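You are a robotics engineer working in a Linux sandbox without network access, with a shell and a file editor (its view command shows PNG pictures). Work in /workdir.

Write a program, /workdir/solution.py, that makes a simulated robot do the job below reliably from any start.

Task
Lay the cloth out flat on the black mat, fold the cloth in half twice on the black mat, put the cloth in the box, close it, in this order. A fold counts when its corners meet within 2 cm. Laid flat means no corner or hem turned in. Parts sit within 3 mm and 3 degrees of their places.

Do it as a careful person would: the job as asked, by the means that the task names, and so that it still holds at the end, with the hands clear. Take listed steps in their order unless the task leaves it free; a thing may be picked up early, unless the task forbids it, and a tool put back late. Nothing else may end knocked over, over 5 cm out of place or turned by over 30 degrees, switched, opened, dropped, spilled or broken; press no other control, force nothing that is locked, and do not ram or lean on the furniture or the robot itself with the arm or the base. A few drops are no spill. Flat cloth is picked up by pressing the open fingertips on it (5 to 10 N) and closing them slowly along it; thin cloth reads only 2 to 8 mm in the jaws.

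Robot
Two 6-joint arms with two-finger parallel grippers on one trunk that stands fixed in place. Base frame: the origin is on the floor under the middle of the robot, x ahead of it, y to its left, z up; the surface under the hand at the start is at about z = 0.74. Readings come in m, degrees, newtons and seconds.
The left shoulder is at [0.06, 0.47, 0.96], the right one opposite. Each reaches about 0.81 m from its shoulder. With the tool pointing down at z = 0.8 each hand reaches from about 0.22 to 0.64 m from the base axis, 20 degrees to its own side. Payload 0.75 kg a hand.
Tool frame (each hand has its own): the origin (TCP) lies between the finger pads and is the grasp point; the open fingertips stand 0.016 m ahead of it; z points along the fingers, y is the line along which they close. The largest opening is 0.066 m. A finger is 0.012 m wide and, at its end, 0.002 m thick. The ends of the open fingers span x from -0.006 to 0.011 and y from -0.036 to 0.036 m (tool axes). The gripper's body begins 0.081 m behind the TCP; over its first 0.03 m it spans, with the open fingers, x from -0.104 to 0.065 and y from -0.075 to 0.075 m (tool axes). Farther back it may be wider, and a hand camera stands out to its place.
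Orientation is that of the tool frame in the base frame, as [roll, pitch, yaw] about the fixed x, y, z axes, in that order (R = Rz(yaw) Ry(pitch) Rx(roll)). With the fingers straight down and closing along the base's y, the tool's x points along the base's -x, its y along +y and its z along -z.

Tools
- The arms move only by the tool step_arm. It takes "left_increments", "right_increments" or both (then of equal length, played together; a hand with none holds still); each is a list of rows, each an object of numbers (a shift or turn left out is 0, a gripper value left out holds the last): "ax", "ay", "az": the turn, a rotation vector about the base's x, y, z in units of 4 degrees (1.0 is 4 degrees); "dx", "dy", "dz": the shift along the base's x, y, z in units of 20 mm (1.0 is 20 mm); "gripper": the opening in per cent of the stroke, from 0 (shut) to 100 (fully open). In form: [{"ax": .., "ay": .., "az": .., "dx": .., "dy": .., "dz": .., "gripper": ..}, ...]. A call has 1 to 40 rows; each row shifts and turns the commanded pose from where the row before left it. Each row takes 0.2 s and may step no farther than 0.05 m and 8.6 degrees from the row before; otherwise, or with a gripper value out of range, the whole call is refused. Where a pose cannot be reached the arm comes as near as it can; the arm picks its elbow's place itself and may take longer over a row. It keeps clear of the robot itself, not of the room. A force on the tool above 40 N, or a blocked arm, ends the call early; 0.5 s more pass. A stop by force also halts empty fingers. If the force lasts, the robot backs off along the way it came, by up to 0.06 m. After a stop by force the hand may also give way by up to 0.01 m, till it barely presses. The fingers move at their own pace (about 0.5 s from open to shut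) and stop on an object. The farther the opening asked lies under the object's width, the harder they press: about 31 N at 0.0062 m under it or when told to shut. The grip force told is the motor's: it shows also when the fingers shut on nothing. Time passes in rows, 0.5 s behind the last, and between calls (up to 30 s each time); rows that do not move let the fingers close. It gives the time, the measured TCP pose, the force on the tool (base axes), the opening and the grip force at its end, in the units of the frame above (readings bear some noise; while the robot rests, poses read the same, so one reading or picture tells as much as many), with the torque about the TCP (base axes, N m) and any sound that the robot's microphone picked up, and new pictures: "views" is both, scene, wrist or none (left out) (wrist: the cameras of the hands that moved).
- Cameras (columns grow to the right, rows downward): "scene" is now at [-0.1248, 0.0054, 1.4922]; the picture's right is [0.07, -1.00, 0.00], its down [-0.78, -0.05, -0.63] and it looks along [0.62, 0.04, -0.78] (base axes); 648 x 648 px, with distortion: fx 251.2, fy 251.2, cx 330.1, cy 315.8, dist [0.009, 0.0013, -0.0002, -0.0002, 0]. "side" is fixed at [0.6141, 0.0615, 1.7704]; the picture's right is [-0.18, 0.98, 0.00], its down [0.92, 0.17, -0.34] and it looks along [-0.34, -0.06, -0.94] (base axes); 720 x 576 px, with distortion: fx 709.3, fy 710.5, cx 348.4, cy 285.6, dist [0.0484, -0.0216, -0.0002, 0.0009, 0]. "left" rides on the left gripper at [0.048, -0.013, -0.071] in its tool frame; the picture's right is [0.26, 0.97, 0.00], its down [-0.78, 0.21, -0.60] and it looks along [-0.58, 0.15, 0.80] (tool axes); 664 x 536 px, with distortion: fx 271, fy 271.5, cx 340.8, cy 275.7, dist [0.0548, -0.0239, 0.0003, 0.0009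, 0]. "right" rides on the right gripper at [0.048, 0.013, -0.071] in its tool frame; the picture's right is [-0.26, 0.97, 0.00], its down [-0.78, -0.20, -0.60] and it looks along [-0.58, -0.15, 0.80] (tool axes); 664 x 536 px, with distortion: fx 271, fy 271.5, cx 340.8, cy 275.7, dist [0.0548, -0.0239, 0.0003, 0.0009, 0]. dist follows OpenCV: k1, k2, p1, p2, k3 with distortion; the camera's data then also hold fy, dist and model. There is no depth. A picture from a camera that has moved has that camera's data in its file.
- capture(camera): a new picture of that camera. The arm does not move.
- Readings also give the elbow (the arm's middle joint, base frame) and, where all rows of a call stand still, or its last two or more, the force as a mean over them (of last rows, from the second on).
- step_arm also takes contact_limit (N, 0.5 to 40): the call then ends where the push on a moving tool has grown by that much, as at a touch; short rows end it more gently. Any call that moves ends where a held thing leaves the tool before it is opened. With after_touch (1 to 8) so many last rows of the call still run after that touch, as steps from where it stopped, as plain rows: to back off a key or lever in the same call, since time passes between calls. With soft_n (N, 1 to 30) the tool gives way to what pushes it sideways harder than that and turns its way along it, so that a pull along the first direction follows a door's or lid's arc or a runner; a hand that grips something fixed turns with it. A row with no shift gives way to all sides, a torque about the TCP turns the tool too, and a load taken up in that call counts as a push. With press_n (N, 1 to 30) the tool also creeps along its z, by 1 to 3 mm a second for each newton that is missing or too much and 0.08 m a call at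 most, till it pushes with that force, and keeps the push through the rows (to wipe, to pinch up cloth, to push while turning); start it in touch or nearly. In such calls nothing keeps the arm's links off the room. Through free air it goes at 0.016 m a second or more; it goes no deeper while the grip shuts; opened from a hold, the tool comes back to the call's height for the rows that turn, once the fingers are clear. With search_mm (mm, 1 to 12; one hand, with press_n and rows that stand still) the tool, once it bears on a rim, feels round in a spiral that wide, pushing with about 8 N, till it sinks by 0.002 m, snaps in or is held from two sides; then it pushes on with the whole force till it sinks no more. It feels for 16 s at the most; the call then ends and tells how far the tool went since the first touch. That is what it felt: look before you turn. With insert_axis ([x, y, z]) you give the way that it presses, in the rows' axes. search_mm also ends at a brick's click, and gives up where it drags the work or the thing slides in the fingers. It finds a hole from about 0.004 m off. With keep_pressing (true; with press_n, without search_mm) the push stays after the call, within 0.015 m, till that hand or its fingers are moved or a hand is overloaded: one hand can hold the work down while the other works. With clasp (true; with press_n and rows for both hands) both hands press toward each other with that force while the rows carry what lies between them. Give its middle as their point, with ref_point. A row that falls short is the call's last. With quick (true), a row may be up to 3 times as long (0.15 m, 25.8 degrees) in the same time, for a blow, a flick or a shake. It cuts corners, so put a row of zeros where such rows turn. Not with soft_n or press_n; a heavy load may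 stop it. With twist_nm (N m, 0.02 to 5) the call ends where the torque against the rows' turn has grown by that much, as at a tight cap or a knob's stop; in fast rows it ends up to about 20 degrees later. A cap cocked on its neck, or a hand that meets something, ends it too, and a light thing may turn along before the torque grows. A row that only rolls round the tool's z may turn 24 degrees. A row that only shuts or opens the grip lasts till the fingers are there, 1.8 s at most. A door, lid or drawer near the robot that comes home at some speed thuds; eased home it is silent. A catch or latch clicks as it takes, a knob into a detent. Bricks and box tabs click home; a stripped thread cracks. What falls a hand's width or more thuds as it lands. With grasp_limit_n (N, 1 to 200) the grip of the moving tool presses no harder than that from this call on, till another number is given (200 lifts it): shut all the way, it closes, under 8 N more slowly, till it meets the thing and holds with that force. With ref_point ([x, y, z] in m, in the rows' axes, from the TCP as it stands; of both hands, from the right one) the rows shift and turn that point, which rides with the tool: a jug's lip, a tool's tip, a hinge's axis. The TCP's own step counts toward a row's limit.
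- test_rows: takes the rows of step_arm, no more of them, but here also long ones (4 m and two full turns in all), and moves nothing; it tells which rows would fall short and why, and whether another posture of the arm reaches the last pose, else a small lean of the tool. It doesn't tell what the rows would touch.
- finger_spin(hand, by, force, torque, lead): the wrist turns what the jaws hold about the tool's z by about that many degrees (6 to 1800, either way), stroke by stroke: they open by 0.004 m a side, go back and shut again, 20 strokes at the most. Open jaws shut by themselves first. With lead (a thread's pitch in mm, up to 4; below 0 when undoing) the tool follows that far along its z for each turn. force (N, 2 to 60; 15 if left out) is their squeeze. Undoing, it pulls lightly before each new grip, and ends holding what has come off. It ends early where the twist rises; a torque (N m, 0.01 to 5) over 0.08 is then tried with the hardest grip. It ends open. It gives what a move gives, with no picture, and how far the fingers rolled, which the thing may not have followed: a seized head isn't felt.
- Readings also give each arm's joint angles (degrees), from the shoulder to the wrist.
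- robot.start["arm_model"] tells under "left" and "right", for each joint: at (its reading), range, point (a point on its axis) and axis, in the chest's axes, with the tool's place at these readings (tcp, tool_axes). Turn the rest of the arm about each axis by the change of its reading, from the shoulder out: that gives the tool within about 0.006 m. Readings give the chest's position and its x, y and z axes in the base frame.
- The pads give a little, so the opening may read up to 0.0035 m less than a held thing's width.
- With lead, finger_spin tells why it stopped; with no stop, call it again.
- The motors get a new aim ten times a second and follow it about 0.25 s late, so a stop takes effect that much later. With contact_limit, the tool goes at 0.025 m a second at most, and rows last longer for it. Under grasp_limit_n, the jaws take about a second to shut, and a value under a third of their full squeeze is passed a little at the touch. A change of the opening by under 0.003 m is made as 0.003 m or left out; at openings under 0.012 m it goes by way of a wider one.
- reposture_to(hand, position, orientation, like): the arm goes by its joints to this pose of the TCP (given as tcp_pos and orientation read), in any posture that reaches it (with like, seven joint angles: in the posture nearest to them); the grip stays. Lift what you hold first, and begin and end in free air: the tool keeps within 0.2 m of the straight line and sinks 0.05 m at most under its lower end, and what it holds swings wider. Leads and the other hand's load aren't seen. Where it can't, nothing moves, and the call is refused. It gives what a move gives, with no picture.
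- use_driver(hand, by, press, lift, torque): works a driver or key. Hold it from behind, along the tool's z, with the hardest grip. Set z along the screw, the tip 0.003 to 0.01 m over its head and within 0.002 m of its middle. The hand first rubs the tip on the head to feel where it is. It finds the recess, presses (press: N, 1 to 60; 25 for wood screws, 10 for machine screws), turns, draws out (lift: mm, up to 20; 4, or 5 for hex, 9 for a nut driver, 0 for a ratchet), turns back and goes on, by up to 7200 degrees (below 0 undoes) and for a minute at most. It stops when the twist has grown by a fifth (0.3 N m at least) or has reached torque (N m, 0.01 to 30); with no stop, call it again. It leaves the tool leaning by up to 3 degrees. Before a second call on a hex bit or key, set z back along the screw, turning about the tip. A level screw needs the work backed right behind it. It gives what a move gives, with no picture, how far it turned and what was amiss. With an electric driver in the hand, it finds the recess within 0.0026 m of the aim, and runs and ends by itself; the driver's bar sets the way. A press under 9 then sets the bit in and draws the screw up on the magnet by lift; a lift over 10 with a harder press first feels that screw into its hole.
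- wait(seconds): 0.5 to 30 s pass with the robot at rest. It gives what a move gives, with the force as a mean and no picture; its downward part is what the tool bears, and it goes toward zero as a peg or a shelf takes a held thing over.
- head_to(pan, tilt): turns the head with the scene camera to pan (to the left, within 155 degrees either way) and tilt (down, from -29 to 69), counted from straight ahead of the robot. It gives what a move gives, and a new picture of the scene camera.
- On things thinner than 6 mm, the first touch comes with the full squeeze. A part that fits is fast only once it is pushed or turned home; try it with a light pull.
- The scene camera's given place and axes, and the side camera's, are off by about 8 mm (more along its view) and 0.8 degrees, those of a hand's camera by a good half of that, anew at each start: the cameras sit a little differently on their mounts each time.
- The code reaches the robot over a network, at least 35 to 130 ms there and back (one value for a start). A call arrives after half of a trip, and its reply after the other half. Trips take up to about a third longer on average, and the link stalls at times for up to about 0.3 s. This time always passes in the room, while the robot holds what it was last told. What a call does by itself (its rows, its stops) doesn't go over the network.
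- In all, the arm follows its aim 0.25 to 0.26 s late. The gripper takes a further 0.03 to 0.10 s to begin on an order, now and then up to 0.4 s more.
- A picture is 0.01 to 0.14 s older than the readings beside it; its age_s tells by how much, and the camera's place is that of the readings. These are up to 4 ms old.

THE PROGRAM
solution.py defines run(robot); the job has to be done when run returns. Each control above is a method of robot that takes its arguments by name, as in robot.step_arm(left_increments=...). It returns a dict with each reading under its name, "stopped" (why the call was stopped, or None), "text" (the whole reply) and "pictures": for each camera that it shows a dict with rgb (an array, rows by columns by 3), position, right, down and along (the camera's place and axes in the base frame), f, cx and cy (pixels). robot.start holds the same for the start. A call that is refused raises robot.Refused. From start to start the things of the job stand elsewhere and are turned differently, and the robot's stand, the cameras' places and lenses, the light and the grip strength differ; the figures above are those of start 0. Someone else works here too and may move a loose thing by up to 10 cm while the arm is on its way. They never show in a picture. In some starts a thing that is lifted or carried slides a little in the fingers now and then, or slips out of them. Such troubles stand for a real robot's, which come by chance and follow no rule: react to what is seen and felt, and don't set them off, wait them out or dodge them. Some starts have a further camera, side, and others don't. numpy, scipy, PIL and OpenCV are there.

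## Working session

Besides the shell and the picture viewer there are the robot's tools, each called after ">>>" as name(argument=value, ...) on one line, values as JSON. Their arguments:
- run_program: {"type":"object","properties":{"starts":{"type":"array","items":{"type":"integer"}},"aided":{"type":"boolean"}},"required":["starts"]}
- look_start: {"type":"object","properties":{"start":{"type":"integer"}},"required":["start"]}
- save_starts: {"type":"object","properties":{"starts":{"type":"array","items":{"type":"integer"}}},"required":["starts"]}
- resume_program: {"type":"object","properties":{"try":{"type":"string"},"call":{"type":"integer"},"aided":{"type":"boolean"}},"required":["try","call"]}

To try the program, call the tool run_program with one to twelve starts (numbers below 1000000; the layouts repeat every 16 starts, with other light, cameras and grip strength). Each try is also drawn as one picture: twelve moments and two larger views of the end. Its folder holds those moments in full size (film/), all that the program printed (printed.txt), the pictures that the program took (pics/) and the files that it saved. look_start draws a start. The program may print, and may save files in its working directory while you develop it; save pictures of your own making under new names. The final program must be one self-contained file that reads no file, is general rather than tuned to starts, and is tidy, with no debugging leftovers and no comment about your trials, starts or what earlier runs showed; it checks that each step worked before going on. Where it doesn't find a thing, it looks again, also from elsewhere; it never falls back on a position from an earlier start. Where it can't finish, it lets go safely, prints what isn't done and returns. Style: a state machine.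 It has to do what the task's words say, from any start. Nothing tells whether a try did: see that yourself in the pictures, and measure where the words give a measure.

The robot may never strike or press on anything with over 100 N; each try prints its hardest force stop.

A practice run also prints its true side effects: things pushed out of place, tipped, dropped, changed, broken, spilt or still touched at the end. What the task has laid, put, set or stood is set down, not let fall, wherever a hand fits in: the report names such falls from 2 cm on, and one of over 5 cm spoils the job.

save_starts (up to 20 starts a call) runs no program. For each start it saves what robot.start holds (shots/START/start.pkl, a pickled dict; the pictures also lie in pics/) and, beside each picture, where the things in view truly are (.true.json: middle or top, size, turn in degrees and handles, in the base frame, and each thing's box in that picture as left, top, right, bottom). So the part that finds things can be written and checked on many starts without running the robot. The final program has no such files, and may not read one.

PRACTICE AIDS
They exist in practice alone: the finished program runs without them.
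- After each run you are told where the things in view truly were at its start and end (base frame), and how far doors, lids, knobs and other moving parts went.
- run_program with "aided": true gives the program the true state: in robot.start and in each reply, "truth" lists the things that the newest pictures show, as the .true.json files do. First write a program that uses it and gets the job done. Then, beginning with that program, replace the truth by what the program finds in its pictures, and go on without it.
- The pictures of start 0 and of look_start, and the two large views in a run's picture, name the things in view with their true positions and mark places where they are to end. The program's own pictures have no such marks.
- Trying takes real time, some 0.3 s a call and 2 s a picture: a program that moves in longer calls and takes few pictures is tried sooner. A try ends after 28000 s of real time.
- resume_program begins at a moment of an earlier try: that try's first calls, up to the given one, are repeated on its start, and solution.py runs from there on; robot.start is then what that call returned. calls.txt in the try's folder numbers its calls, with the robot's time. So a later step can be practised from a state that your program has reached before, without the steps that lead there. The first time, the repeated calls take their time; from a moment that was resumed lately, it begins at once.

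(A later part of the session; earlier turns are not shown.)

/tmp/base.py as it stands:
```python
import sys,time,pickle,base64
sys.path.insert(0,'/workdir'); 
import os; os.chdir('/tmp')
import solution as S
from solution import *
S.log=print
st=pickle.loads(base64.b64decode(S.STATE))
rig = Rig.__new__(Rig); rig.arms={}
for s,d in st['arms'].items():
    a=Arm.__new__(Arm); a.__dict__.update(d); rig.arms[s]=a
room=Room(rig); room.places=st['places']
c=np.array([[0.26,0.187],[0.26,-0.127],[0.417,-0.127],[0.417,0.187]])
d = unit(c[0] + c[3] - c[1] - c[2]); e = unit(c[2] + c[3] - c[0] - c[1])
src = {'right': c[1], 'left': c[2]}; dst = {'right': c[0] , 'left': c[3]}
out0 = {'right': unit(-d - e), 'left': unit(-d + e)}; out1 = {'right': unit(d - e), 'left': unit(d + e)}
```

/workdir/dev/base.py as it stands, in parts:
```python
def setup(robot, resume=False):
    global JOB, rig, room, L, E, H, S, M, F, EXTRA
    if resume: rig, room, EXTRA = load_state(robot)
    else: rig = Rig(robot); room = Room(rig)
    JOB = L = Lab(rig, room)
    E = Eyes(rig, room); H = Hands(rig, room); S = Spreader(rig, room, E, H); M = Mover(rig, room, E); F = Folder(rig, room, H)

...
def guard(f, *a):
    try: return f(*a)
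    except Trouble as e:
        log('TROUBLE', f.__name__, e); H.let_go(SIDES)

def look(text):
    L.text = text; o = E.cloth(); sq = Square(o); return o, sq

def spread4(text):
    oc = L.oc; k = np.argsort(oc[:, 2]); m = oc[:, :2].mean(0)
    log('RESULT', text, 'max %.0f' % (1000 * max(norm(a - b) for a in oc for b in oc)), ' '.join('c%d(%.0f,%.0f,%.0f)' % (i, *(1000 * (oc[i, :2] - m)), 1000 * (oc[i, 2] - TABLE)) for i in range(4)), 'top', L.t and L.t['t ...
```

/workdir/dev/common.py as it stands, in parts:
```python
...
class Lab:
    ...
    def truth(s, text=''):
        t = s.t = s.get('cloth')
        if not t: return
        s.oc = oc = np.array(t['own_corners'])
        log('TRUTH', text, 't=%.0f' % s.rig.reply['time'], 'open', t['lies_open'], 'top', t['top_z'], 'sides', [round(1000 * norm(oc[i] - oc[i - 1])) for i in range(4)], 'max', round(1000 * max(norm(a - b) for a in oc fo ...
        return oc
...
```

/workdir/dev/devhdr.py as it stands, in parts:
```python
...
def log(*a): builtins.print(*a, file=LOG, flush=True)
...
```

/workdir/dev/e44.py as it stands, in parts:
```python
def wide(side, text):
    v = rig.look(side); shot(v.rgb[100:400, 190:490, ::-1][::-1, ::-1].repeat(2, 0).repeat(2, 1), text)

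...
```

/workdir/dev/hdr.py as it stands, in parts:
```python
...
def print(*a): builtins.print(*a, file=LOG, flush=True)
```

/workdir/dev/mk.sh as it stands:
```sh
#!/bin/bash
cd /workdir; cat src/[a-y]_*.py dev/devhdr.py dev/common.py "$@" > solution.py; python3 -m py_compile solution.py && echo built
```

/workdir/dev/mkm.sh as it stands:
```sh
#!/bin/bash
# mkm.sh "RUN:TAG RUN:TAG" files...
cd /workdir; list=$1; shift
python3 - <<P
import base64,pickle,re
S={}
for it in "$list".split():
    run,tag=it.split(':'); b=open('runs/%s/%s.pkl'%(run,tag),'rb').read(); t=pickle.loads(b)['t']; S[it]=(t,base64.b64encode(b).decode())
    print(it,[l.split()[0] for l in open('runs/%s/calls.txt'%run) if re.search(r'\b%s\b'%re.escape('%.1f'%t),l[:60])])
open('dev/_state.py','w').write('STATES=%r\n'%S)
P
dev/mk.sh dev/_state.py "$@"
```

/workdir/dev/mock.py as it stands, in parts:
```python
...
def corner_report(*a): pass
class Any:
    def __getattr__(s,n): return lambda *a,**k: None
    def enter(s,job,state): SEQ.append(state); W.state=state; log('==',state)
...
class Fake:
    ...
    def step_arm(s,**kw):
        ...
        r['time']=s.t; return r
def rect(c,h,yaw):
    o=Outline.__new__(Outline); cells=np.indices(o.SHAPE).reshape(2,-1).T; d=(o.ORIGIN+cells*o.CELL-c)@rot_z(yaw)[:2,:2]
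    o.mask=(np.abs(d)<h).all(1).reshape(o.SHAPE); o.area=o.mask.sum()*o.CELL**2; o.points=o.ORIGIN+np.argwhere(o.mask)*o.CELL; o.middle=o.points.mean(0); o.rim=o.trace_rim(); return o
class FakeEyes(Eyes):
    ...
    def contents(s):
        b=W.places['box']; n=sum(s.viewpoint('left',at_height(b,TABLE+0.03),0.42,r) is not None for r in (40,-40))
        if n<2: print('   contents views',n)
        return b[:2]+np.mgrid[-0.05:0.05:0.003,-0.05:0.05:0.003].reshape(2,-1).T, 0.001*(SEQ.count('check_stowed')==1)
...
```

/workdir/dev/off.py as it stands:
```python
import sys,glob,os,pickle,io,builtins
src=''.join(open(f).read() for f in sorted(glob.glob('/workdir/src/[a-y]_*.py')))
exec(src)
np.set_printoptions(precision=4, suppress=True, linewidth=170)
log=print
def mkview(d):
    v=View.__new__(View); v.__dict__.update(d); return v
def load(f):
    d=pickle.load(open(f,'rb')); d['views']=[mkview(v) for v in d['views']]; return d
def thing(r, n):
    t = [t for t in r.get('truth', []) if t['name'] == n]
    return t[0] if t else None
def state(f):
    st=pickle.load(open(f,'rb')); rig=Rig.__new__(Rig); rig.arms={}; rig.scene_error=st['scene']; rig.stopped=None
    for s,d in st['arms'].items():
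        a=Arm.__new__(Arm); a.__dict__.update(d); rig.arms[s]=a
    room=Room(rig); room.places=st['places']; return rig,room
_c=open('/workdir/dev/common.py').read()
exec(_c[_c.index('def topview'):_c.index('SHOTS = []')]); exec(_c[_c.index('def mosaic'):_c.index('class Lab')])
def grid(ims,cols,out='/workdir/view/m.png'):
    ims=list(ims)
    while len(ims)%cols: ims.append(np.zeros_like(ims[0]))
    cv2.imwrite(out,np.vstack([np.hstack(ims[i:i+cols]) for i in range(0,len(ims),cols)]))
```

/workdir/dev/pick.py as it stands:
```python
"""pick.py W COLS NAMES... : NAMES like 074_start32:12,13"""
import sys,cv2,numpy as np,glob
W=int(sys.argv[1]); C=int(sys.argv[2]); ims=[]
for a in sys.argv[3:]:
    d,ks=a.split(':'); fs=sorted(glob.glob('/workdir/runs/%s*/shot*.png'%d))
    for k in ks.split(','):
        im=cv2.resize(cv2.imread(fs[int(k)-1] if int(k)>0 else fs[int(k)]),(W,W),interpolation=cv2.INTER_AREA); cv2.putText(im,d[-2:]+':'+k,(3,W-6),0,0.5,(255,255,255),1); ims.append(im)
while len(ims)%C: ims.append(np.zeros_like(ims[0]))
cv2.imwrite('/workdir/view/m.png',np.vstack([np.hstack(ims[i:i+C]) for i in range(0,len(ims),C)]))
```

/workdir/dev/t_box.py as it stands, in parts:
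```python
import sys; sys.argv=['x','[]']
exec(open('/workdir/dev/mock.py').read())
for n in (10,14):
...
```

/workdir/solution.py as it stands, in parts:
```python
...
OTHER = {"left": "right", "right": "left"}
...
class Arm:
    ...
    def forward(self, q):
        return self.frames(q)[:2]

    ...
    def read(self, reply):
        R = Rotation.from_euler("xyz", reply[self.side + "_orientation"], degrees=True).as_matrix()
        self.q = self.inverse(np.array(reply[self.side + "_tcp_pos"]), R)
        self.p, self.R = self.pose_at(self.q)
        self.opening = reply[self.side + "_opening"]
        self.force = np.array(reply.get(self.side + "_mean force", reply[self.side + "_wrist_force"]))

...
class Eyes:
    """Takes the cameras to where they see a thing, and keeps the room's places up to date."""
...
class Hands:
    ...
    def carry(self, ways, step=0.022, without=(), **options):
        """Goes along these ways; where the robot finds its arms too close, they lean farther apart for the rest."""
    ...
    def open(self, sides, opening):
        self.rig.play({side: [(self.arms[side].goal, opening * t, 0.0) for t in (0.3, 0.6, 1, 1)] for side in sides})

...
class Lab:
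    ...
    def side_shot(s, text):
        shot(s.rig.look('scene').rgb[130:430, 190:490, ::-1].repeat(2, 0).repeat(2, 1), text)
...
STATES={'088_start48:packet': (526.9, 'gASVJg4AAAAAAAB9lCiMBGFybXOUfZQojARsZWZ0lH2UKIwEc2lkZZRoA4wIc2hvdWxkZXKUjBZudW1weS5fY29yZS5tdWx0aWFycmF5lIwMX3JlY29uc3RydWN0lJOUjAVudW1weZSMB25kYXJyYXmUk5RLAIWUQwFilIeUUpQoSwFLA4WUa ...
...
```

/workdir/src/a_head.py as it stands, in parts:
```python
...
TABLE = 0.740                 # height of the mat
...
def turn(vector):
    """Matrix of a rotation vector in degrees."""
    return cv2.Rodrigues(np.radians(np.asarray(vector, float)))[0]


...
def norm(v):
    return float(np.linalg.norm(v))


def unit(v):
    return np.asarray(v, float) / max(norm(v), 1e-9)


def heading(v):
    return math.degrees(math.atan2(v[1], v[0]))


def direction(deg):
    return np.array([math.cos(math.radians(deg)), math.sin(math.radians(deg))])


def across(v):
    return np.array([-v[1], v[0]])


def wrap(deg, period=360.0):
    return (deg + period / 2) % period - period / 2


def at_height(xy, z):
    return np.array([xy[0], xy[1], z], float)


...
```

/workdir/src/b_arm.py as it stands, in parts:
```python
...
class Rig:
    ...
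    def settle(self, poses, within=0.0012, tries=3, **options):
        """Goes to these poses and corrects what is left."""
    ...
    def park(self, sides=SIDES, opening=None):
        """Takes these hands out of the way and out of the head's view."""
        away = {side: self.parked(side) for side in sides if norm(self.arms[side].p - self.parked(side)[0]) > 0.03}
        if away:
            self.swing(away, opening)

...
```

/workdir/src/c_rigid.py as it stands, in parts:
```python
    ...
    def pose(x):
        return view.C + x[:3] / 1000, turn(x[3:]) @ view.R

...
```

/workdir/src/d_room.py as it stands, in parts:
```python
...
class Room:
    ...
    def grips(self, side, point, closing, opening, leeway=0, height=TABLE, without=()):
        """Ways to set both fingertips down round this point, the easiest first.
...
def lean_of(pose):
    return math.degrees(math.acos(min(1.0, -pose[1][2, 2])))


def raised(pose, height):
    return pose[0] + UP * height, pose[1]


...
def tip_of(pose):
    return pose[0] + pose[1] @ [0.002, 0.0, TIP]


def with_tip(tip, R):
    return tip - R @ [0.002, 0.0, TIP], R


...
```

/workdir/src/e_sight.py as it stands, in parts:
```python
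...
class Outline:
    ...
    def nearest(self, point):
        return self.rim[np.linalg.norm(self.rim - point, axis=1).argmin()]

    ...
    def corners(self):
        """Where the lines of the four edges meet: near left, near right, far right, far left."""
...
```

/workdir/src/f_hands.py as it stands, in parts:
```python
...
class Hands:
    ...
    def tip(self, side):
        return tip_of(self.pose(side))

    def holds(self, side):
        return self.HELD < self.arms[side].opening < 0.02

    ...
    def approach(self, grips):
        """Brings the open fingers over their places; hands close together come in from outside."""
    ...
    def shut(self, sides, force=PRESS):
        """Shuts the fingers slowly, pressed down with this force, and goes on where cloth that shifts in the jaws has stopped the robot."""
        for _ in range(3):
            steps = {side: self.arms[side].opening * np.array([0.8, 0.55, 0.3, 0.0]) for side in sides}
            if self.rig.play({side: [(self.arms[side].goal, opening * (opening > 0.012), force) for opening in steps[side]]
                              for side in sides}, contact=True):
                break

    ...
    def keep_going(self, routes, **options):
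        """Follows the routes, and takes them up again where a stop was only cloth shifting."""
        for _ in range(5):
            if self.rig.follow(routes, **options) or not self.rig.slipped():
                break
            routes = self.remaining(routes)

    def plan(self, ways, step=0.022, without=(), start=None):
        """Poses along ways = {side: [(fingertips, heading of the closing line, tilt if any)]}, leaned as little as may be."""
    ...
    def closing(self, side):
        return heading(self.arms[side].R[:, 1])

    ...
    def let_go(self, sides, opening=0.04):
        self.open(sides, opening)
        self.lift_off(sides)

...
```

View /workdir/view/m.png

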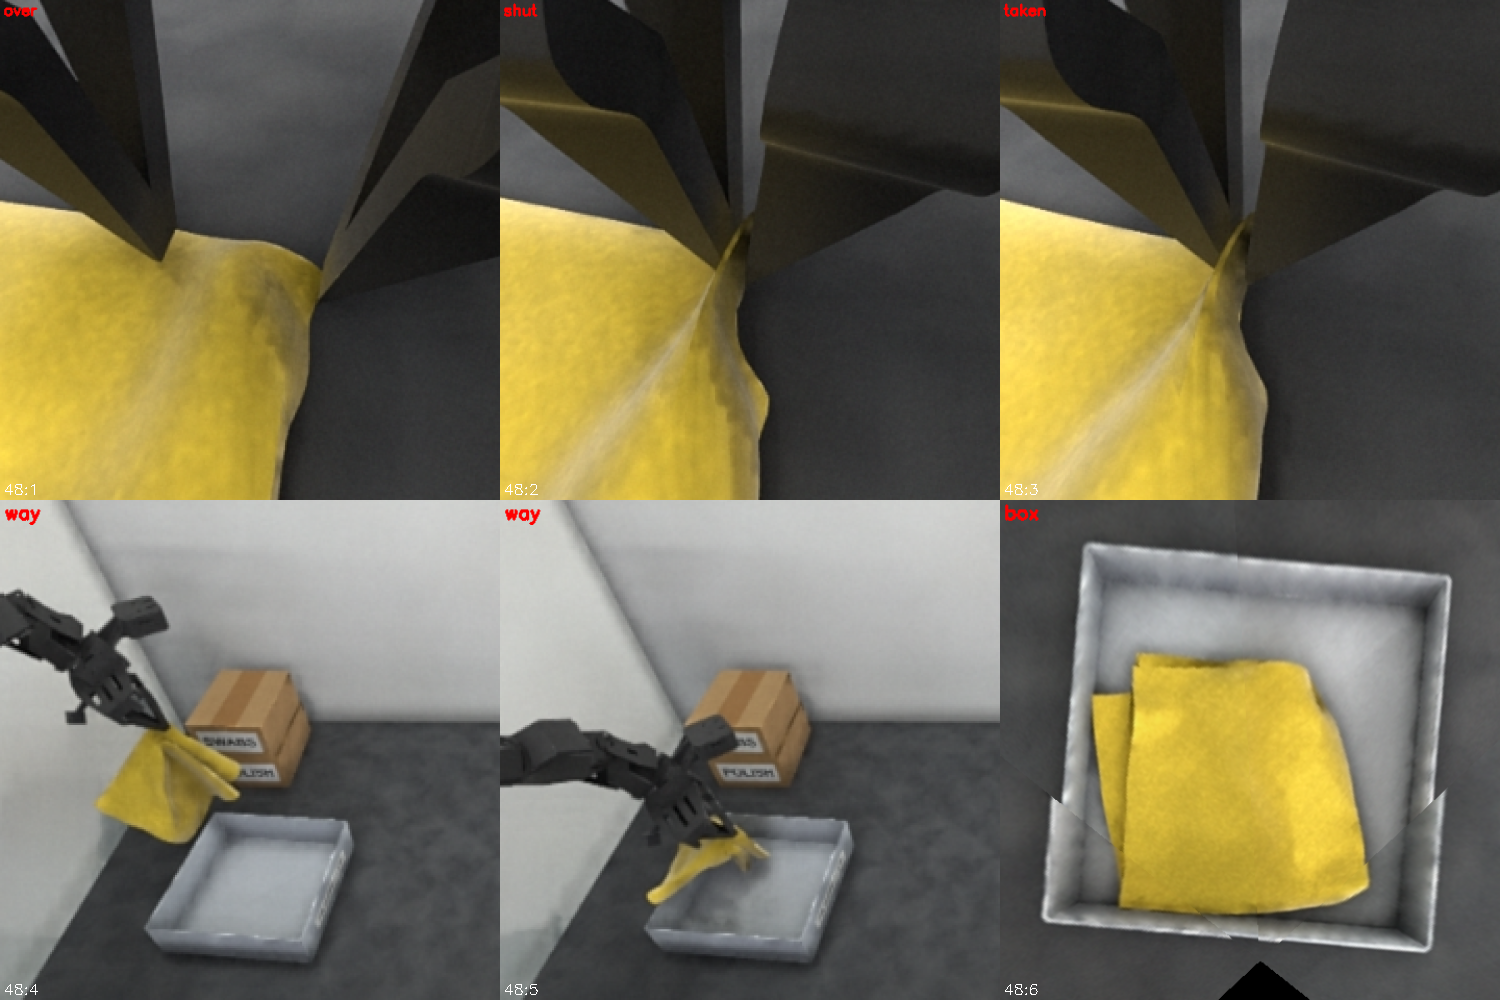

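```bash
cd /workdir; cat > dev/e55.py <<'P'
def by_spine(F, o, sq):
    hands, box = H, room.places['box']
    along = unit(sq.corners[0] - sq.corners[1]); inward = -across(along)
    edge = o.nearest((sq.corners[0] + sq.corners[1]) / 2)
    rig.park(['right'])
    for inset, tilt, h in ((0.014, 12.0, 0.005), (0.016, 6.0, 0.003)):
        grip = room.grips('left', edge + inward * inset, heading(inward), 0.040, height=TABLE + h)[0]
        grip.pose = with_tip(tip_of(grip.pose), turn(at_height(along, 0) * -tilt) @ grip.pose[1])
        log('GRIP', grip.closing, lean_of(grip.pose), tip_of(grip.pose))
        hands.approach([grip]); rig.settle({'left': grip.pose}, step=0.008, contact=False); L.wide('left', 'over'); log('AT', hands.tip('left'))
        hands.shut(['left'], 0.0); L.wide('left', 'shut'); hands.keep_going({'left': [raised(hands.pose('left'), 0.012)]}, step=0.01)
        L.truth('taken %s' % rig.arms['left'].opening); L.wide('left', 'taken')
        if hands.holds('left'): break
        hands.let_go(['left'])
    else: return
    here, first = hands.tip('left')[:2], hands.closing('left')
    WAY = ((-0.125, 0.99), (-0.125, 0.945), (-0.06, 0.925), (-0.03, 0.885), (0.02, 0.84), (0.055, 0.79), (0.072, 0.762))
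    for into in sorted((direction(box[2] + 90.0 * k) for k in range(4)), key=lambda into: into @ inward):
        last = first + wrap(heading(into) - heading(-inward))
        way = [(at_height(here + inward * back, z), first) for back, z in ((0.008, 0.79), (0.04, 0.85), (0.10, 0.90), (0.12, 0.99))]
        way += [(at_height(box[:2] + into * gone, z), last) for gone, z in WAY]
        try: route = hands.plan({'left': way}, 0.014, without=('inside',))
        except Trouble: continue
        log('INTO', heading(into))
        for gone, z in (WAY[0], WAY[3]):
            n = int(np.argmin([norm(tip_of(p) - at_height(box[:2] + into * gone, z)) for p in route['left'][:-1]])) + 1
            hands.keep_going({'left': route['left'][:n]}, step=0.04, twist=7.5); JOB.truth('way %s' % rig.arms['left'].opening); JOB.box_side('way'); route = {'left': route['left'][n:]}
        hands.keep_going(route, step=0.04, twist=7.5); L.truth('in'); hands.let_go(['left'], 0.024); return

def run(robot):
    setup(robot, True); F.ear = EXTRA['ear']
    o, sq = look('packet')
    guard(by_spine, F, o, sq); E.contents(); spread4('box')
P
dev/mkm.sh "088_start48:packet" dev/base.py dev/e55.py; cat > dev/last.sh <<'P'
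#!/bin/bash
cd /workdir; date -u; d=$(ls -d runs/* | tail -1); echo $d; grep -vE "FEEL|SQUARE" $d/log.txt | cut -c1-${1:-230}; cat -n $d/shots.txt | tr '\n\t' '; ' | tr -s ' '
P
chmod +x dev/last.sh
```

```text
088_start48:packet ['342']
built
```

>>> resume_program(try="088_start48", call=342, aided=true)

```text
start 48: the program ran to its end; ended at 588 s after 35 calls; force stops 0; side effects: none; picture: runs/090_start48/film.png
truly, at the start (base frame, m): cloth middle [0.454, 0.008, 0.764], its own corners [[0.368, 0.081, 0.741], [0.45, -0.004, 0.741], [0.454, -0.095, 0.751], [0.493, 0.087, 0.741]], 21% lying open; black mat top [0.483, 0.03, 0.74], turned -90.0 degrees; box top [0.416, 0.294, 0.744], turned -4.0 degrees; cloth box middle [0.416, 0.294, 0.77], turned -4.0 degrees; box lid middle [0.383, -0.254, 0.759], turned 94.0 degrees
truly, at the end (base frame, m): cloth middle [0.446, 0.378, 0.765], its own corners [[0.537, 0.461, 0.764], [0.498, 0.249, 0.751], [0.495, 0.462, 0.745], [0.464, 0.462, 0.747]], 35% lying open; black mat top [0.483, 0.03, 0.74], turned -90.0 degrees; box top [0.409, 0.388, 0.744], turned -5.0 degrees; cloth box middle [0.409, 0.388, 0.77], turned -5.0 degrees; box lid middle [0.361, -0.47, 0.759], turned 90.0 degrees; swabs carton middle [0.723, 0.483, 0.845], turned -92.0 degrees
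```

```bash
cd /workdir; dev/last.sh
```

```text
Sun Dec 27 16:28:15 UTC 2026
runs/090_start48
STATE 088_start48:packet 526.9
TRUTH look 1 packet t=534 open 0.26 top 0.76 sides [2, 7, 14, 11] max 14 [[0.456, 0.082, 0.748], [0.459, 0.076, 0.746], [0.449, 0.084, 0.741], [0.455, 0.08, 0.749]]
GRIP -1.5151179047764245 11.999999999999988 [0.3116 0.0125 0.745 ]
AT [0.3132 0.0116 0.747 ]
TRUTH taken 0.0019 t=559 open 0.26 top 0.767 sides [21, 6, 14, 15] max 23 [[0.457, 0.081, 0.749], [0.459, 0.076, 0.747], [0.449, 0.084, 0.741], [0.436, 0.08, 0.748]]
INTO 175.64430443380874
TRUTH way 0.0019 t=571 open 0.18 top 1.003 sides [130, 165, 180, 40] max 209 [[0.591, 0.401, 0.747], [0.505, 0.26, 0.745], [0.513, 0.422, 0.823], [0.53, 0.435, 0.857]]
TRUTH way 0.0019 t=575 open 0.26 top 0.897 sides [94, 172, 178, 34] max 190 [[0.593, 0.406, 0.746], [0.504, 0.259, 0.741], [0.542, 0.43, 0.774], [0.525, 0.437, 0.803]]
TRUTH in t=579 open 0.34 top 0.814 sides [74, 214, 211, 31] max 214 [[0.536, 0.461, 0.764], [0.499, 0.251, 0.75], [0.495, 0.462, 0.745], [0.464, 0.462, 0.747]]
TRUTH box t=588 open 0.35 top 0.814 sides [75, 216, 213, 31] max 216 [[0.537, 0.461, 0.764], [0.498, 0.249, 0.751], [0.495, 0.462, 0.745], [0.464, 0.462, 0.747]]
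RESULT box max 216 c0(38,53,24) c1(-1,-159,11) c2(-4,54,5) c3(-35,54,7) top 0.814 open 0.35
 1 1 packet 0.26; 2 over; 3 shut; 4 taken; 5 way; 6 way; 7 box;
```

```bash
cd /workdir; python3 dev/pick.py 500 3 090_start48:2,3,4,5,6,7
```

```text
(no output)
```

View /workdir/view/m.png

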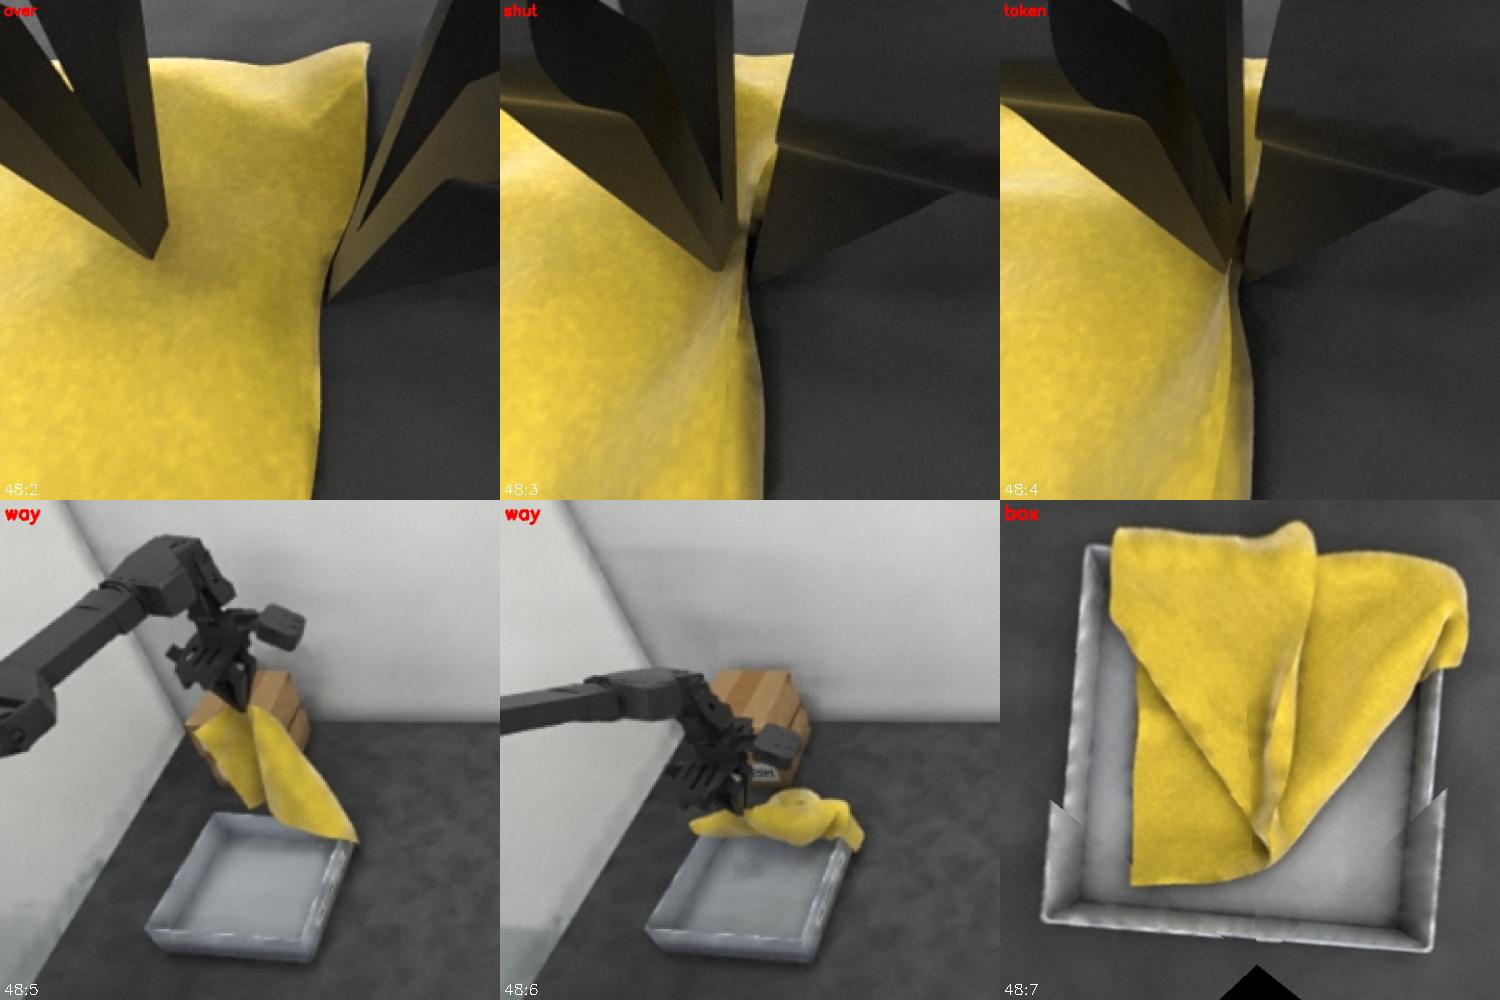

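```bash
cd /workdir; cat > dev/e56.py <<'P'
def take_ear(F, side='left'):
    hands = H
    rig.park([OTHER[side]])
    for inset in (0.012, 0.018):
        grip = room.grips(side, F.ear + [0.002, inset], 0.0, 0.036, height=TABLE + 0.005)[0]
        grip.pose = with_tip(tip_of(grip.pose), turn([0, -10.0, 0]) @ grip.pose[1])
        hands.approach([grip]); rig.settle({side: grip.pose}, step=0.008, contact=False); log('AT', hands.tip(side), grip.closing)
        hands.shut([side], 0.0); hands.keep_going({side: [raised(hands.pose(side), 0.012)]}, step=0.01)
        L.truth('taken %s' % rig.arms[side].opening)
        if hands.holds(side): return True
        hands.let_go([side])

def low_drag(F):
    hands, box = H, room.places['box']
    if not take_ear(F): return
    here, first = hands.tip('left')[:2], hands.closing('left')
    tail = here + direction(45.0) * 0.17
    def at(angle, r, z): return (at_height(tail + direction(angle) * r, z), first + angle - 225.0)
    legs = [[at(225, 0.165, 0.785), at(215, 0.163, 0.80), at(190, 0.168, 0.80), at(165, 0.173, 0.80), at(140, 0.172, 0.82), at(115, 0.168, 0.84), at(90, 0.172, 0.84)],
            [((0.45, 0.30, 0.835), first - 140.0), ((0.435, 0.37, 0.83), first - 132.0)],
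            [((0.39, 0.43, 0.825), first - 115.0)],
            [((0.35, 0.46, 0.81), first - 100.0), ((0.347, 0.455, 0.765), first - 97.0)]]
    for leg in legs:
        hands.carry({'left': leg}, 0.014, without=('inside',)); L.truth('way %s' % rig.arms['left'].opening); spread4('way'); L.side_shot('way') if leg is legs[0] else L.box_side('way')
    hands.let_go(['left'], 0.024)

def run(robot):
    setup(robot, True); F.ear = EXTRA['ear']
    guard(low_drag, F); E.contents(); spread4('box')
P
dev/mkm.sh "088_start48:packet" dev/base.py dev/e56.py; cat > dev/kin.py <<'P'
"""dry run of an experiment on the kinematic fake"""
import sys,types
exec(open('/workdir/solution.py').read())
import builtins
log=lambda *a: builtins.print(*a)
def trace_call(*a): pass
src=open('/workdir/dev/mock.py').read(); exec(src[src.index('class Any'):src.index('def rect')])
W=Fake(0); W.state='x'; st=list(STATES.values())[0]; S_=pickle.loads(__import__('base64').b64decode(st[1]))
class Lab(Any):
    def __init__(s,*a): pass
def spread4(*a): pass
def wait(seconds): 
    for k,a in S_['arms'].items(): W.cmd[k]=W.arms[k].forward(a['aim'])
    global JOBJ
    JOBJ=types.SimpleNamespace(rig=types.SimpleNamespace(arms=W.arms)); return W.step_arm()
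W.wait=wait; W.start['time']=0; W.places=S_['places']
Eyes.contents=lambda s: None
run(W)
P
cd /tmp && python3 /workdir/dev/kin.py 2>&1 | tail
```

```text
088_start48:packet ['342']
built
Traceback (most recent call last):
  File "/workdir/dev/kin.py", line 8, in <module>
    W=Fake(0); W.state='x'; st=list(STATES.values())[0]; S_=pickle.loads(__import__('base64').b64decode(st[1]))
  File "<string>", line 10, in __init__
NameError: name 'json' is not defined. Did you forget to import 'json'?
```

```bash
cd /workdir; sed -i 's/^import sys,types/import sys,types,json,glob/' dev/kin.py; cd /tmp && python3 /workdir/dev/kin.py 2>&1 | tail
```

```text
STATE 088_start48:packet 0
AT [ 0.3145 -0.0643  0.7483] 0.0
```

>>> resume_program(try="088_start48", call=342, aided=true)

```text
start 48: the program ran to its end; ended at 581 s after 29 calls; force stops 0; side effects: none; picture: runs/091_start48/film.png
truly, at the start (base frame, m): cloth middle [0.454, 0.008, 0.764], its own corners [[0.368, 0.081, 0.741], [0.45, -0.004, 0.741], [0.454, -0.095, 0.751], [0.493, 0.087, 0.741]], 21% lying open; black mat top [0.483, 0.03, 0.74], turned -90.0 degrees; box top [0.416, 0.294, 0.744], turned -4.0 degrees; cloth box middle [0.416, 0.294, 0.77], turned -4.0 degrees; box lid middle [0.383, -0.254, 0.759], turned 94.0 degrees
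truly, at the end (base frame, m): cloth middle [0.406, 0.393, 0.752], its own corners [[0.446, 0.297, 0.755], [0.44, 0.297, 0.751], [0.452, 0.304, 0.745], [0.45, 0.299, 0.758]], 24% lying open; black mat top [0.483, 0.03, 0.74], turned -90.0 degrees; box top [0.409, 0.388, 0.744], turned -5.0 degrees; cloth box middle [0.409, 0.388, 0.77], turned -5.0 degrees; box lid middle [0.361, -0.47, 0.759], turned 90.0 degrees; swabs carton middle [0.723, 0.483, 0.845], turned -92.0 degrees
```

```bash
cd /workdir; dev/last.sh | grep -v "TRUTH way"; python3 dev/pick.py 500 3 $(ls runs | tail -1):1,2,3,4,5
```

```text
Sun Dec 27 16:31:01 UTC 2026
runs/091_start48
STATE 088_start48:packet 526.9
AT [ 0.3112 -0.0603  0.7464] 0.0
TRUTH taken 0.003 t=546 open 0.25 top 0.771 sides [3, 7, 13, 10] max 13 [[0.456, 0.083, 0.747], [0.459, 0.077, 0.746], [0.449, 0.084, 0.741], [0.455, 0.081, 0.749]]
RESULT way max 13 c0(-1,-2,7) c1(-5,2,5) c2(7,1,1) c3(-1,-2,8) top 0.854 open 0.19
RESULT way max 12 c0(-1,-2,2) c1(-7,1,1) c2(6,4,1) c3(2,-2,3) top 0.844 open 0.18
RESULT way max 20 c0(0,1,36) c1(-9,0,30) c2(5,-2,22) c3(4,0,42) top 0.837 open 0.17
RESULT way max 16 c0(-1,-3,15) c1(-7,-3,11) c2(5,6,5) c3(3,-1,18) top 0.779 open 0.22
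TRUTH box t=581 open 0.24 top 0.775 sides [5, 7, 15, 14] max 15 [[0.446, 0.297, 0.755], [0.44, 0.297, 0.751], [0.452, 0.304, 0.745], [0.45, 0.299, 0.758]]
RESULT box max 15 c0(-1,-2,15) c1(-7,-2,11) c2(5,5,5) c3(3,-0,18) top 0.775 open 0.24
 1 way; 2 way; 3 way; 4 way; 5 box;
```

View /workdir/view/m.png

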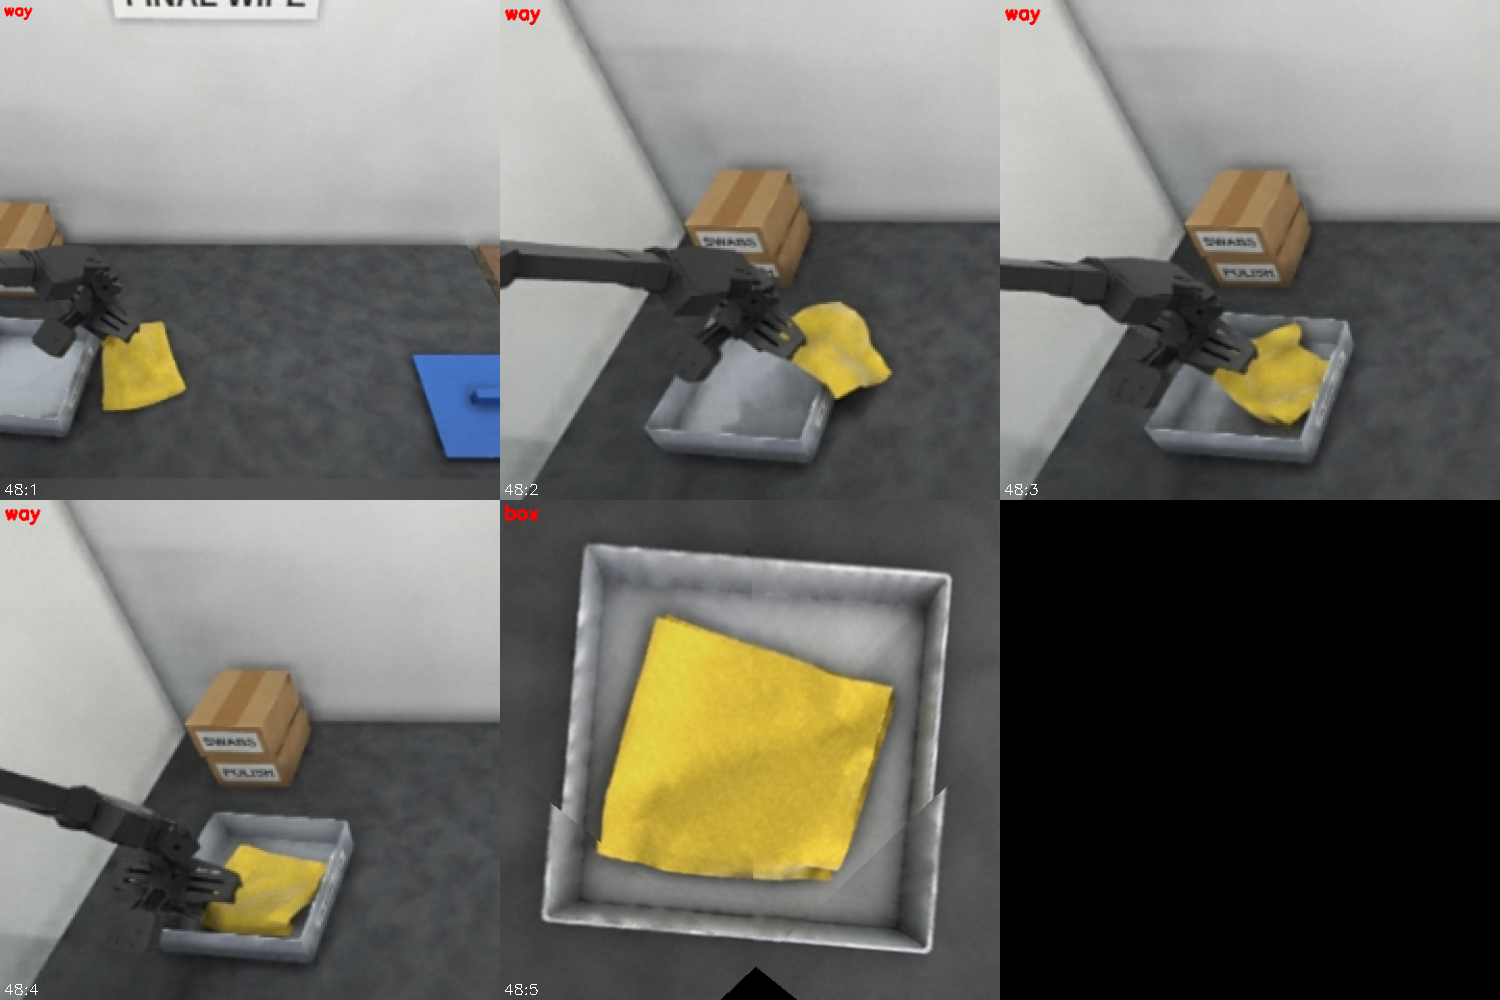

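```bash
cd /workdir; python3 - <<'P'
import json,glob
for n in range(16):
    t=json.load(open(sorted(glob.glob('/workdir/shots/%d/pics/*scene.true.json'%n))[0])); t=t if isinstance(t,list) else t['things']
    print(n,[(x['name'],x['centre'][:2],round((x['yaw']+45)%90-45)) for x in t if x['name'] in('cloth box','box lid')])
P
grep "TRUTH way" runs/091_start48/log.txt | cut -c1-220; tail -5 runs/091_start48/trace.txt | cut -c1-250
```

```text
0 [('cloth box', [0.416, 0.294], -4), ('box lid', [0.383, -0.254], 4)]
1 [('cloth box', [0.466, 0.338], 36), ('box lid', [0.364, -0.271], -5)]
2 [('cloth box', [0.41, 0.277], -42), ('box lid', [0.352, -0.35], -7)]
3 [('cloth box', [0.421, 0.308], 2), ('box lid', [0.482, -0.359], -7)]
4 [('cloth box', [0.463, 0.39], 12), ('box lid', [0.455, -0.331], 24)]
5 [('cloth box', [0.509, 0.263], -43), ('box lid', [0.595, -0.219], -1)]
6 [('cloth box', [0.395, 0.281], -45), ('box lid', [0.475, -0.324], 9)]
7 [('cloth box', [0.452, 0.231], -23), ('box lid', [0.443, -0.403], 0)]
8 [('cloth box', [0.467, 0.376], 11), ('box lid', [0.484, -0.312], 31)]
9 [('cloth box', [0.535, 0.232], -21), ('box lid', [0.549, -0.302], 18)]
10 [('cloth box', [0.569, 0.252], -1), ('box lid', [0.537, -0.27], 40)]
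11 [('cloth box', [0.379, 0.293], 36), ('box lid', [0.376, -0.417], 22)]
12 [('cloth box', [0.458, 0.263], 29), ('box lid', [0.53, -0.327], -38)]
13 [('cloth box', [0.517, 0.269], 13), ('box lid', [0.633, -0.274], 11)]
14 [('cloth box', [0.548, 0.22], -10), ('box lid', [0.342, -0.361], 22)]
15 [('cloth box', [0.533, 0.288], 19), ('box lid', [0.378, -0.357], -40)]
TRUTH way 0.003 t=555 open 0.19 top 0.854 sides [1, 6, 13, 11] max 13 [[0.39, 0.086, 0.747], [0.386, 0.09, 0.745], [0.398, 0.089, 0.741], [0.39, 0.086, 0.748]]
TRUTH way 0.003 t=558 open 0.18 top 0.844 sides [2, 7, 12, 7] max 12 [[0.447, 0.202, 0.742], [0.441, 0.205, 0.741], [0.453, 0.208, 0.741], [0.449, 0.202, 0.743]]
TRUTH way 0.003 t=561 open 0.17 top 0.837 sides [7, 11, 16, 20] max 20 [[0.438, 0.283, 0.776], [0.429, 0.282, 0.77], [0.443, 0.28, 0.762], [0.442, 0.282, 0.782]]
TRUTH way 0.0026 t=564 open 0.22 top 0.779 sides [5, 7, 16, 14] max 16 [[0.449, 0.296, 0.755], [0.443, 0.296, 0.751], [0.455, 0.304, 0.745], [0.453, 0.298, 0.758]]
563.8 9 follow<keep_going<carry<low_drag<guard l [0.347 0.456 0.766] o0.0026 f[ 1. -0.  2.] 
570.7 4 open<let_go<low_drag<guard l [0.346 0.456 0.765] o0.0244 f[-0. -0.  2.] 
572.5 6 follow<keep_going<lift_off<let_go<low_drag<guard l [0.348 0.455 0.869] o0.0244 f[ 0.  0. -5.] 
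577.2 20 swing<views_from<contents l [0.417 0.385 1.1  ] o0.0244 f[-6.  2. -5.] 
580.7 13 swing<views_from<contents l [0.414 0.396 1.098] o0.0244 f[ 7. -2.  4.] 
```

```bash
cd /workdir; for s in 76 78 68; do d=runs/085_start$s; echo $d; grep -n -B4 -E "TROUBLE" $d/log.txt | cut -c1-260 | head -24; done; cat dev/devhdr.py
```

```text
runs/085_start76
53-   STOP t=328 stopped in row 3 (right hand): the held thing left the tool; the commanded pose is now the measured one
54-  PINCH {'left': (0.003, 12), 'right': (0.0023, 0)}
55-SPAN 0.25 [0.003, 0.0023]
56-   STOP t=347 row 12 (row 12: joint 6 at its end (1 is at the shoulder); short by 0.003 m and 3.0 degrees)
57:TROUBLE spread an arm fell short of its way
runs/085_start78
43-  LANDED {'left': array([ 0.5, -1.3,  3.1]), 'right': array([0.7, 0.8, 4.3])}
44-  PINCH {'left': (0.0041, 0), 'right': (0.0031, 0)}
45-SPAN 0.254 [0.0032, 0.0031]
46-   STOP t=336 row 1 (row 1: joint 6 at its end (1 is at the shoulder); short by 0.01 m and 5.0 degrees)
47:TROUBLE spread an arm fell short of its way
runs/085_start68
42-  LANDED {'right': array([-0.3, -0.1,  3. ])}
43-  PINCH {'right': (0.002, 0)}
44-== spread 5 t=263
45-   STOP t=273 row 2 (row 2: the arm would meet the robot's body; short by 0.006 m and 1.0 degrees)
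46:TROUBLE spread an arm fell short of its way

import pickle, builtins, time as _time
np.set_printoptions(precision=4, suppress=True, linewidth=170)
LOG = open("log.txt", "w")
def log(*a): builtins.print(*a, file=LOG, flush=True)
def thing(r, n):
    t = [t for t in r.get('truth', []) if t['name'] == n]
    return t[0] if t else None
import sys
TRACE = open("trace.txt", "w")
def trace_call(rig, rows):
    f = sys._getframe(2); names = []
    while f and f.f_code.co_name != 'run' and len(names) < 6: names.append(f.f_code.co_name); f = f.f_back
    builtins.print('%.1f' % rig.reply['time'], len(next(iter(rows.values()))), '<'.join(names), *['%s %s o%.4f f%s' % (k[0], tip_of((a.p, a.R)).round(3), a.opening, a.force.round()) for k, a in rig.arms.items() if k + '_increments' in rows], rig.stopped or '', file=TRACE, flush=True)
```

```bash
cd /workdir; awk '$1>165 && $1<222' runs/085_start78/trace.txt | cut -c1-200 | tail -32; sed -n 8,26p runs/085_start78/log.txt | cut -c1-250
```

```text
165.7 2 follow<go<stretch<lay<step<spread l [0.372 0.092 1.074] o0.0024 f[ 7. -9.  6.] r [ 0.369 -0.1    1.068] o0.0026 f[8. 9. 4.] 
166.8 2 follow<go<stretch<lay<step<spread l [0.372 0.1   1.074] o0.0024 f[ 7. -9.  4.] r [ 0.369 -0.108  1.069] o0.0026 f[7. 9. 4.] 
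167.8 2 follow<go<stretch<lay<step<spread l [0.371 0.108 1.075] o0.0024 f[ 7. -8.  4.] r [ 0.369 -0.117  1.07 ] o0.0026 f[8. 7. 4.] 
168.9 2 follow<go<stretch<lay<step<spread l [0.372 0.116 1.075] o0.0024 f[ 8. -7.  4.] r [ 0.368 -0.124  1.07 ] o0.0026 f[8. 7. 3.] 
170.0 2 follow<go<stretch<lay<step<spread l [0.371 0.122 1.075] o0.0024 f[  7. -10.   5.] r [ 0.368 -0.13   1.07 ] o0.0026 f[2. 5. 0.] 
171.0 2 follow<go<stretch<lay<step<spread l [0.367 0.124 1.074] o0.0024 f[  6. -13.   3.] r [ 0.365 -0.134  1.07 ] o0.0027 f[ 7. 14.  4.] 
178.1 31 follow<keep_going<carry<lay<step<spread l [0.558 0.116 0.751] o0.0022 f[ 2. -4.  1.] r [ 0.557 -0.127  0.753] o0.0026 f[2. 2. 3.] 
193.9 4 open<let_go<lay<step<spread l [0.559 0.12  0.747] o0.0401 f[-1.  0.  1.] r [ 0.558 -0.131  0.748] o0.0405 f[-2. -1.  1.] 
195.9 6 follow<keep_going<lift_off<let_go<lay<step l [0.561 0.118 0.858] o0.0403 f[-1.  0. -4.] r [ 0.56  -0.129  0.859] o0.0405 f[-1.  0. -3.] 
199.2 13 swing<park<lookouts<cloth<look<spread l [0.306 0.421 1.006] o0.0015 f[ 6. -2.  1.] r [ 0.308 -0.417  1.004] o0.0000 f[6. 2. 0.] 
204.4 21 swing<views_from<cloth<look<spread r [0.276 0.163 0.988] o0.0000 f[-2. -7. -1.] 
206.3 5 swing<views_from<cloth<look<spread r [0.359 0.161 0.976] o0.0000 f[ -4. -10.  -1.] 
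211.3 19 swing<park<lookouts<glance<check_stowed r [ 0.31  -0.419  1.008] o0.0000 f[5. 2. 2.] 
213.8 8 swing<views_from<contents<check_stowed l [0.413 0.386 1.098] o0.0015 f[-5.  2. -4.] 
217.2 13 swing<views_from<contents<check_stowed l [0.415 0.392 1.104] o0.0015 f[ 1. -0. -2.] 
220.1 7 swing<approach<retrieve<check_stowed l [0.415 0.396 0.864] o0.0502 f[1. 0. 3.] 
221.5 4 follow<go<approach<retrieve<check_stowed l [0.416 0.391 0.792] o0.0502 f[2. 0. 3.] 
== clear 2 t=92
FIND box left [ 0.5557  0.2159 79.6807] 106
  HEIGHT box 0.8
  GRASP left 0.0027 [-0.4551  1.207  -0.5865]
== clear 3 t=120
== spread 1 t=123
SAVED spread1 time 122.9
TRUTH look 1 spread t=128 open 0.28 top 0.805 sides [119, 115, 100, 185] max 211 [[0.399, 0.024, 0.741], [0.472, -0.065, 0.741], [0.528, -0.14, 0.775], [0.517, 0.042, 0.741]]
SQUARE [159. 199. 165. 190.] skew 58 share 0.246 ragged 49 blunt [ 3. 28. 33. 12.]
UNEVEN 21.68
CHOSEN [('left', 'c3/8mm', np.float64(2.2)), ('right', 'c2/13mm', np.float64(5.0))] [(80, 30, 41), (7, 12, 29)]
  LANDED {'left': array([-0.3,  0.2,  1.5]), 'right': array([3.7, 0.8, 1.1])}
  PINCH {'left': (0.0024, 30), 'right': (0.0026, 12)}
SPAN 0.257 [0.0024, 0.0027]
== spread 2 t=196
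TRUTH look 2 spread t=206 open 0.32 top 1.022 sides [246, 243, 228, 294] max 385 [[0.298, 0.411, 0.769], [0.372, 0.181, 0.741], [0.417, 0.404, 0.745], [0.302, 0.446, 1.012]]
SQUARE [379. 226. 504. 144.] skew 91 share 0.673 ragged 60 blunt [  4.  21. 111.   1.]
UNEVEN 13.18
== check_stowed 1 t=206
```

```bash
cd /workdir; grep -E "CORNERS|FLIP|CHOSEN|PINCH|SPAN|UNEVEN" runs/085_start79/log.txt | cut -c1-200 | tail -42; ls runs/085_start76 | head -30 | tr '\n' ' '
```

```text
  PINCH {'left': (0.002, 0), 'right': (0.0017, 0)}
SPAN 0.27 [0.002, 0.0017]
UNEVEN 1.47
CORNERS laid k0=c1 in32 lat-11 z1 b22 | k1=c2 in11 lat-1 z26 b16 | k2=c3 in3 lat8 z1 b5 | k3=c0 in7 lat6 z1 b6
UNEVEN 1.31
CORNERS ironed k0=c1 in37 lat-10 z1 b20 | k1=c2 in-3 lat4 z3 b2 | k2=c3 in3 lat10 z2 b6 | k3=c0 in9 lat7 z1 b8
CHOSEN [('left', 'c0/5mm', 0.0), ('right', 'c3/7mm', 0.0)] [(46, 6, 7), (135, 6, 7)]
  FLIP -1.0
  PINCH {'left': (0.0, 6), 'right': (0.0015, 6)}
  PINCH {'left': (0.0, 6)}
UNEVEN 1.26
CORNERS laid k0=c1 in32 lat-12 z1 b19 | k1=c2 in-2 lat1 z1 b3 | k2=c3 in4 lat4 z7 b2 | k3=c0 in26 lat7 z1 b11
UNEVEN 1.36
CORNERS ironed k0=c1 in38 lat-11 z1 b20 | k1=c2 in0 lat3 z1 b6 | k2=c3 in3 lat6 z7 b2 | k3=c0 in7 lat9 z1 b5
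CHOSEN [('left', 'c0/8mm', 0.0), ('right', 'c3/5mm', 0.0)] [(45, 6, 7), (135, 6, 7)]
  FLIP -1.0
  PINCH {'left': (0.0, 6), 'right': (0.0014, 6)}
  PINCH {'left': (0.0005, 6)}
UNEVEN 1.41
CORNERS laid k0=c1 in36 lat-13 z1 b21 | k1=c2 in0 lat2 z1 b6 | k2=c3 in9 lat6 z15 b5 | k3=c0 in8 lat11 z1 b9
UNEVEN 1.35
CORNERS ironed k0=c1 in37 lat-8 z1 b20 | k1=c2 in4 lat4 z1 b8 | k2=c3 in7 lat8 z3 b8 | k3=c0 in5 lat9 z1 b5
CHOSEN [('left', 'c0/5mm', 0.0), ('right', 'c3/5mm', 0.0)] [(46, 6, 7), (135, 6, 7)]
  FLIP -1.0
  PINCH {'left': (0.0, 6), 'right': (0.0019, 6)}
  PINCH {'left': (0.0007, 6)}
UNEVEN 1.37
CORNERS laid k0=c1 in25 lat-12 z1 b21 | k1=c2 in0 lat-2 z1 b6 | k2=c3 in5 lat2 z14 b4 | k3=c0 in4 lat10 z1 b4
UNEVEN 1.34
CORNERS ironed k0=c1 in30 lat-11 z1 b20 | k1=c2 in4 lat1 z1 b9 | k2=c3 in4 lat5 z12 b2 | k3=c0 in3 lat10 z1 b2
CHOSEN [('left', 'c0/9mm', 0.0), ('right', 'c3/5mm', 0.0)] [(45, 12, 13), (135, 12, 13)]
  FLIP -1.0
  PINCH {'left': (0.0, 12), 'right': (0.002, 12)}
  PINCH {'left': (0.0, 12)}
UNEVEN 1.20
CORNERS laid k0=c1 in20 lat-12 z1 b18 | k1=c2 in2 lat-0 z1 b7 | k2=c3 in13 lat7 z18 b6 | k3=c0 in10 lat7 z1 b9
UNEVEN 1.17
CORNERS ironed k0=c1 in24 lat-10 z1 b18 | k1=c2 in-0 lat0 z1 b5 | k2=c3 in5 lat4 z10 b3 | k3=c0 in7 lat8 z1 b6
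CHOSEN [('left', 'c0/3mm', 0.0), ('right', 'c3/6mm', 0.0)] [(45, 12, 13), (135, 12, 13)]
  FLIP -1.0
  PINCH {'left': (0.0, 12), 'right': (0.0017, 12)}
  PINCH {'left': (0.0, 12)}
calls.txt film film.png fold_once1.pkl fold_twice1.pkl log.txt pics printed.txt return_box1.pkl shot01.png shot02.png shot03.png shot04.png shot05.png shot06.png shot07.png shot08.png shot09.png shot10.png shot11.png shot12.png shot13.png shot14.png shot15.png shot16.png shot17.png shot18.png shot19.png shot20.png shot21.png 
```

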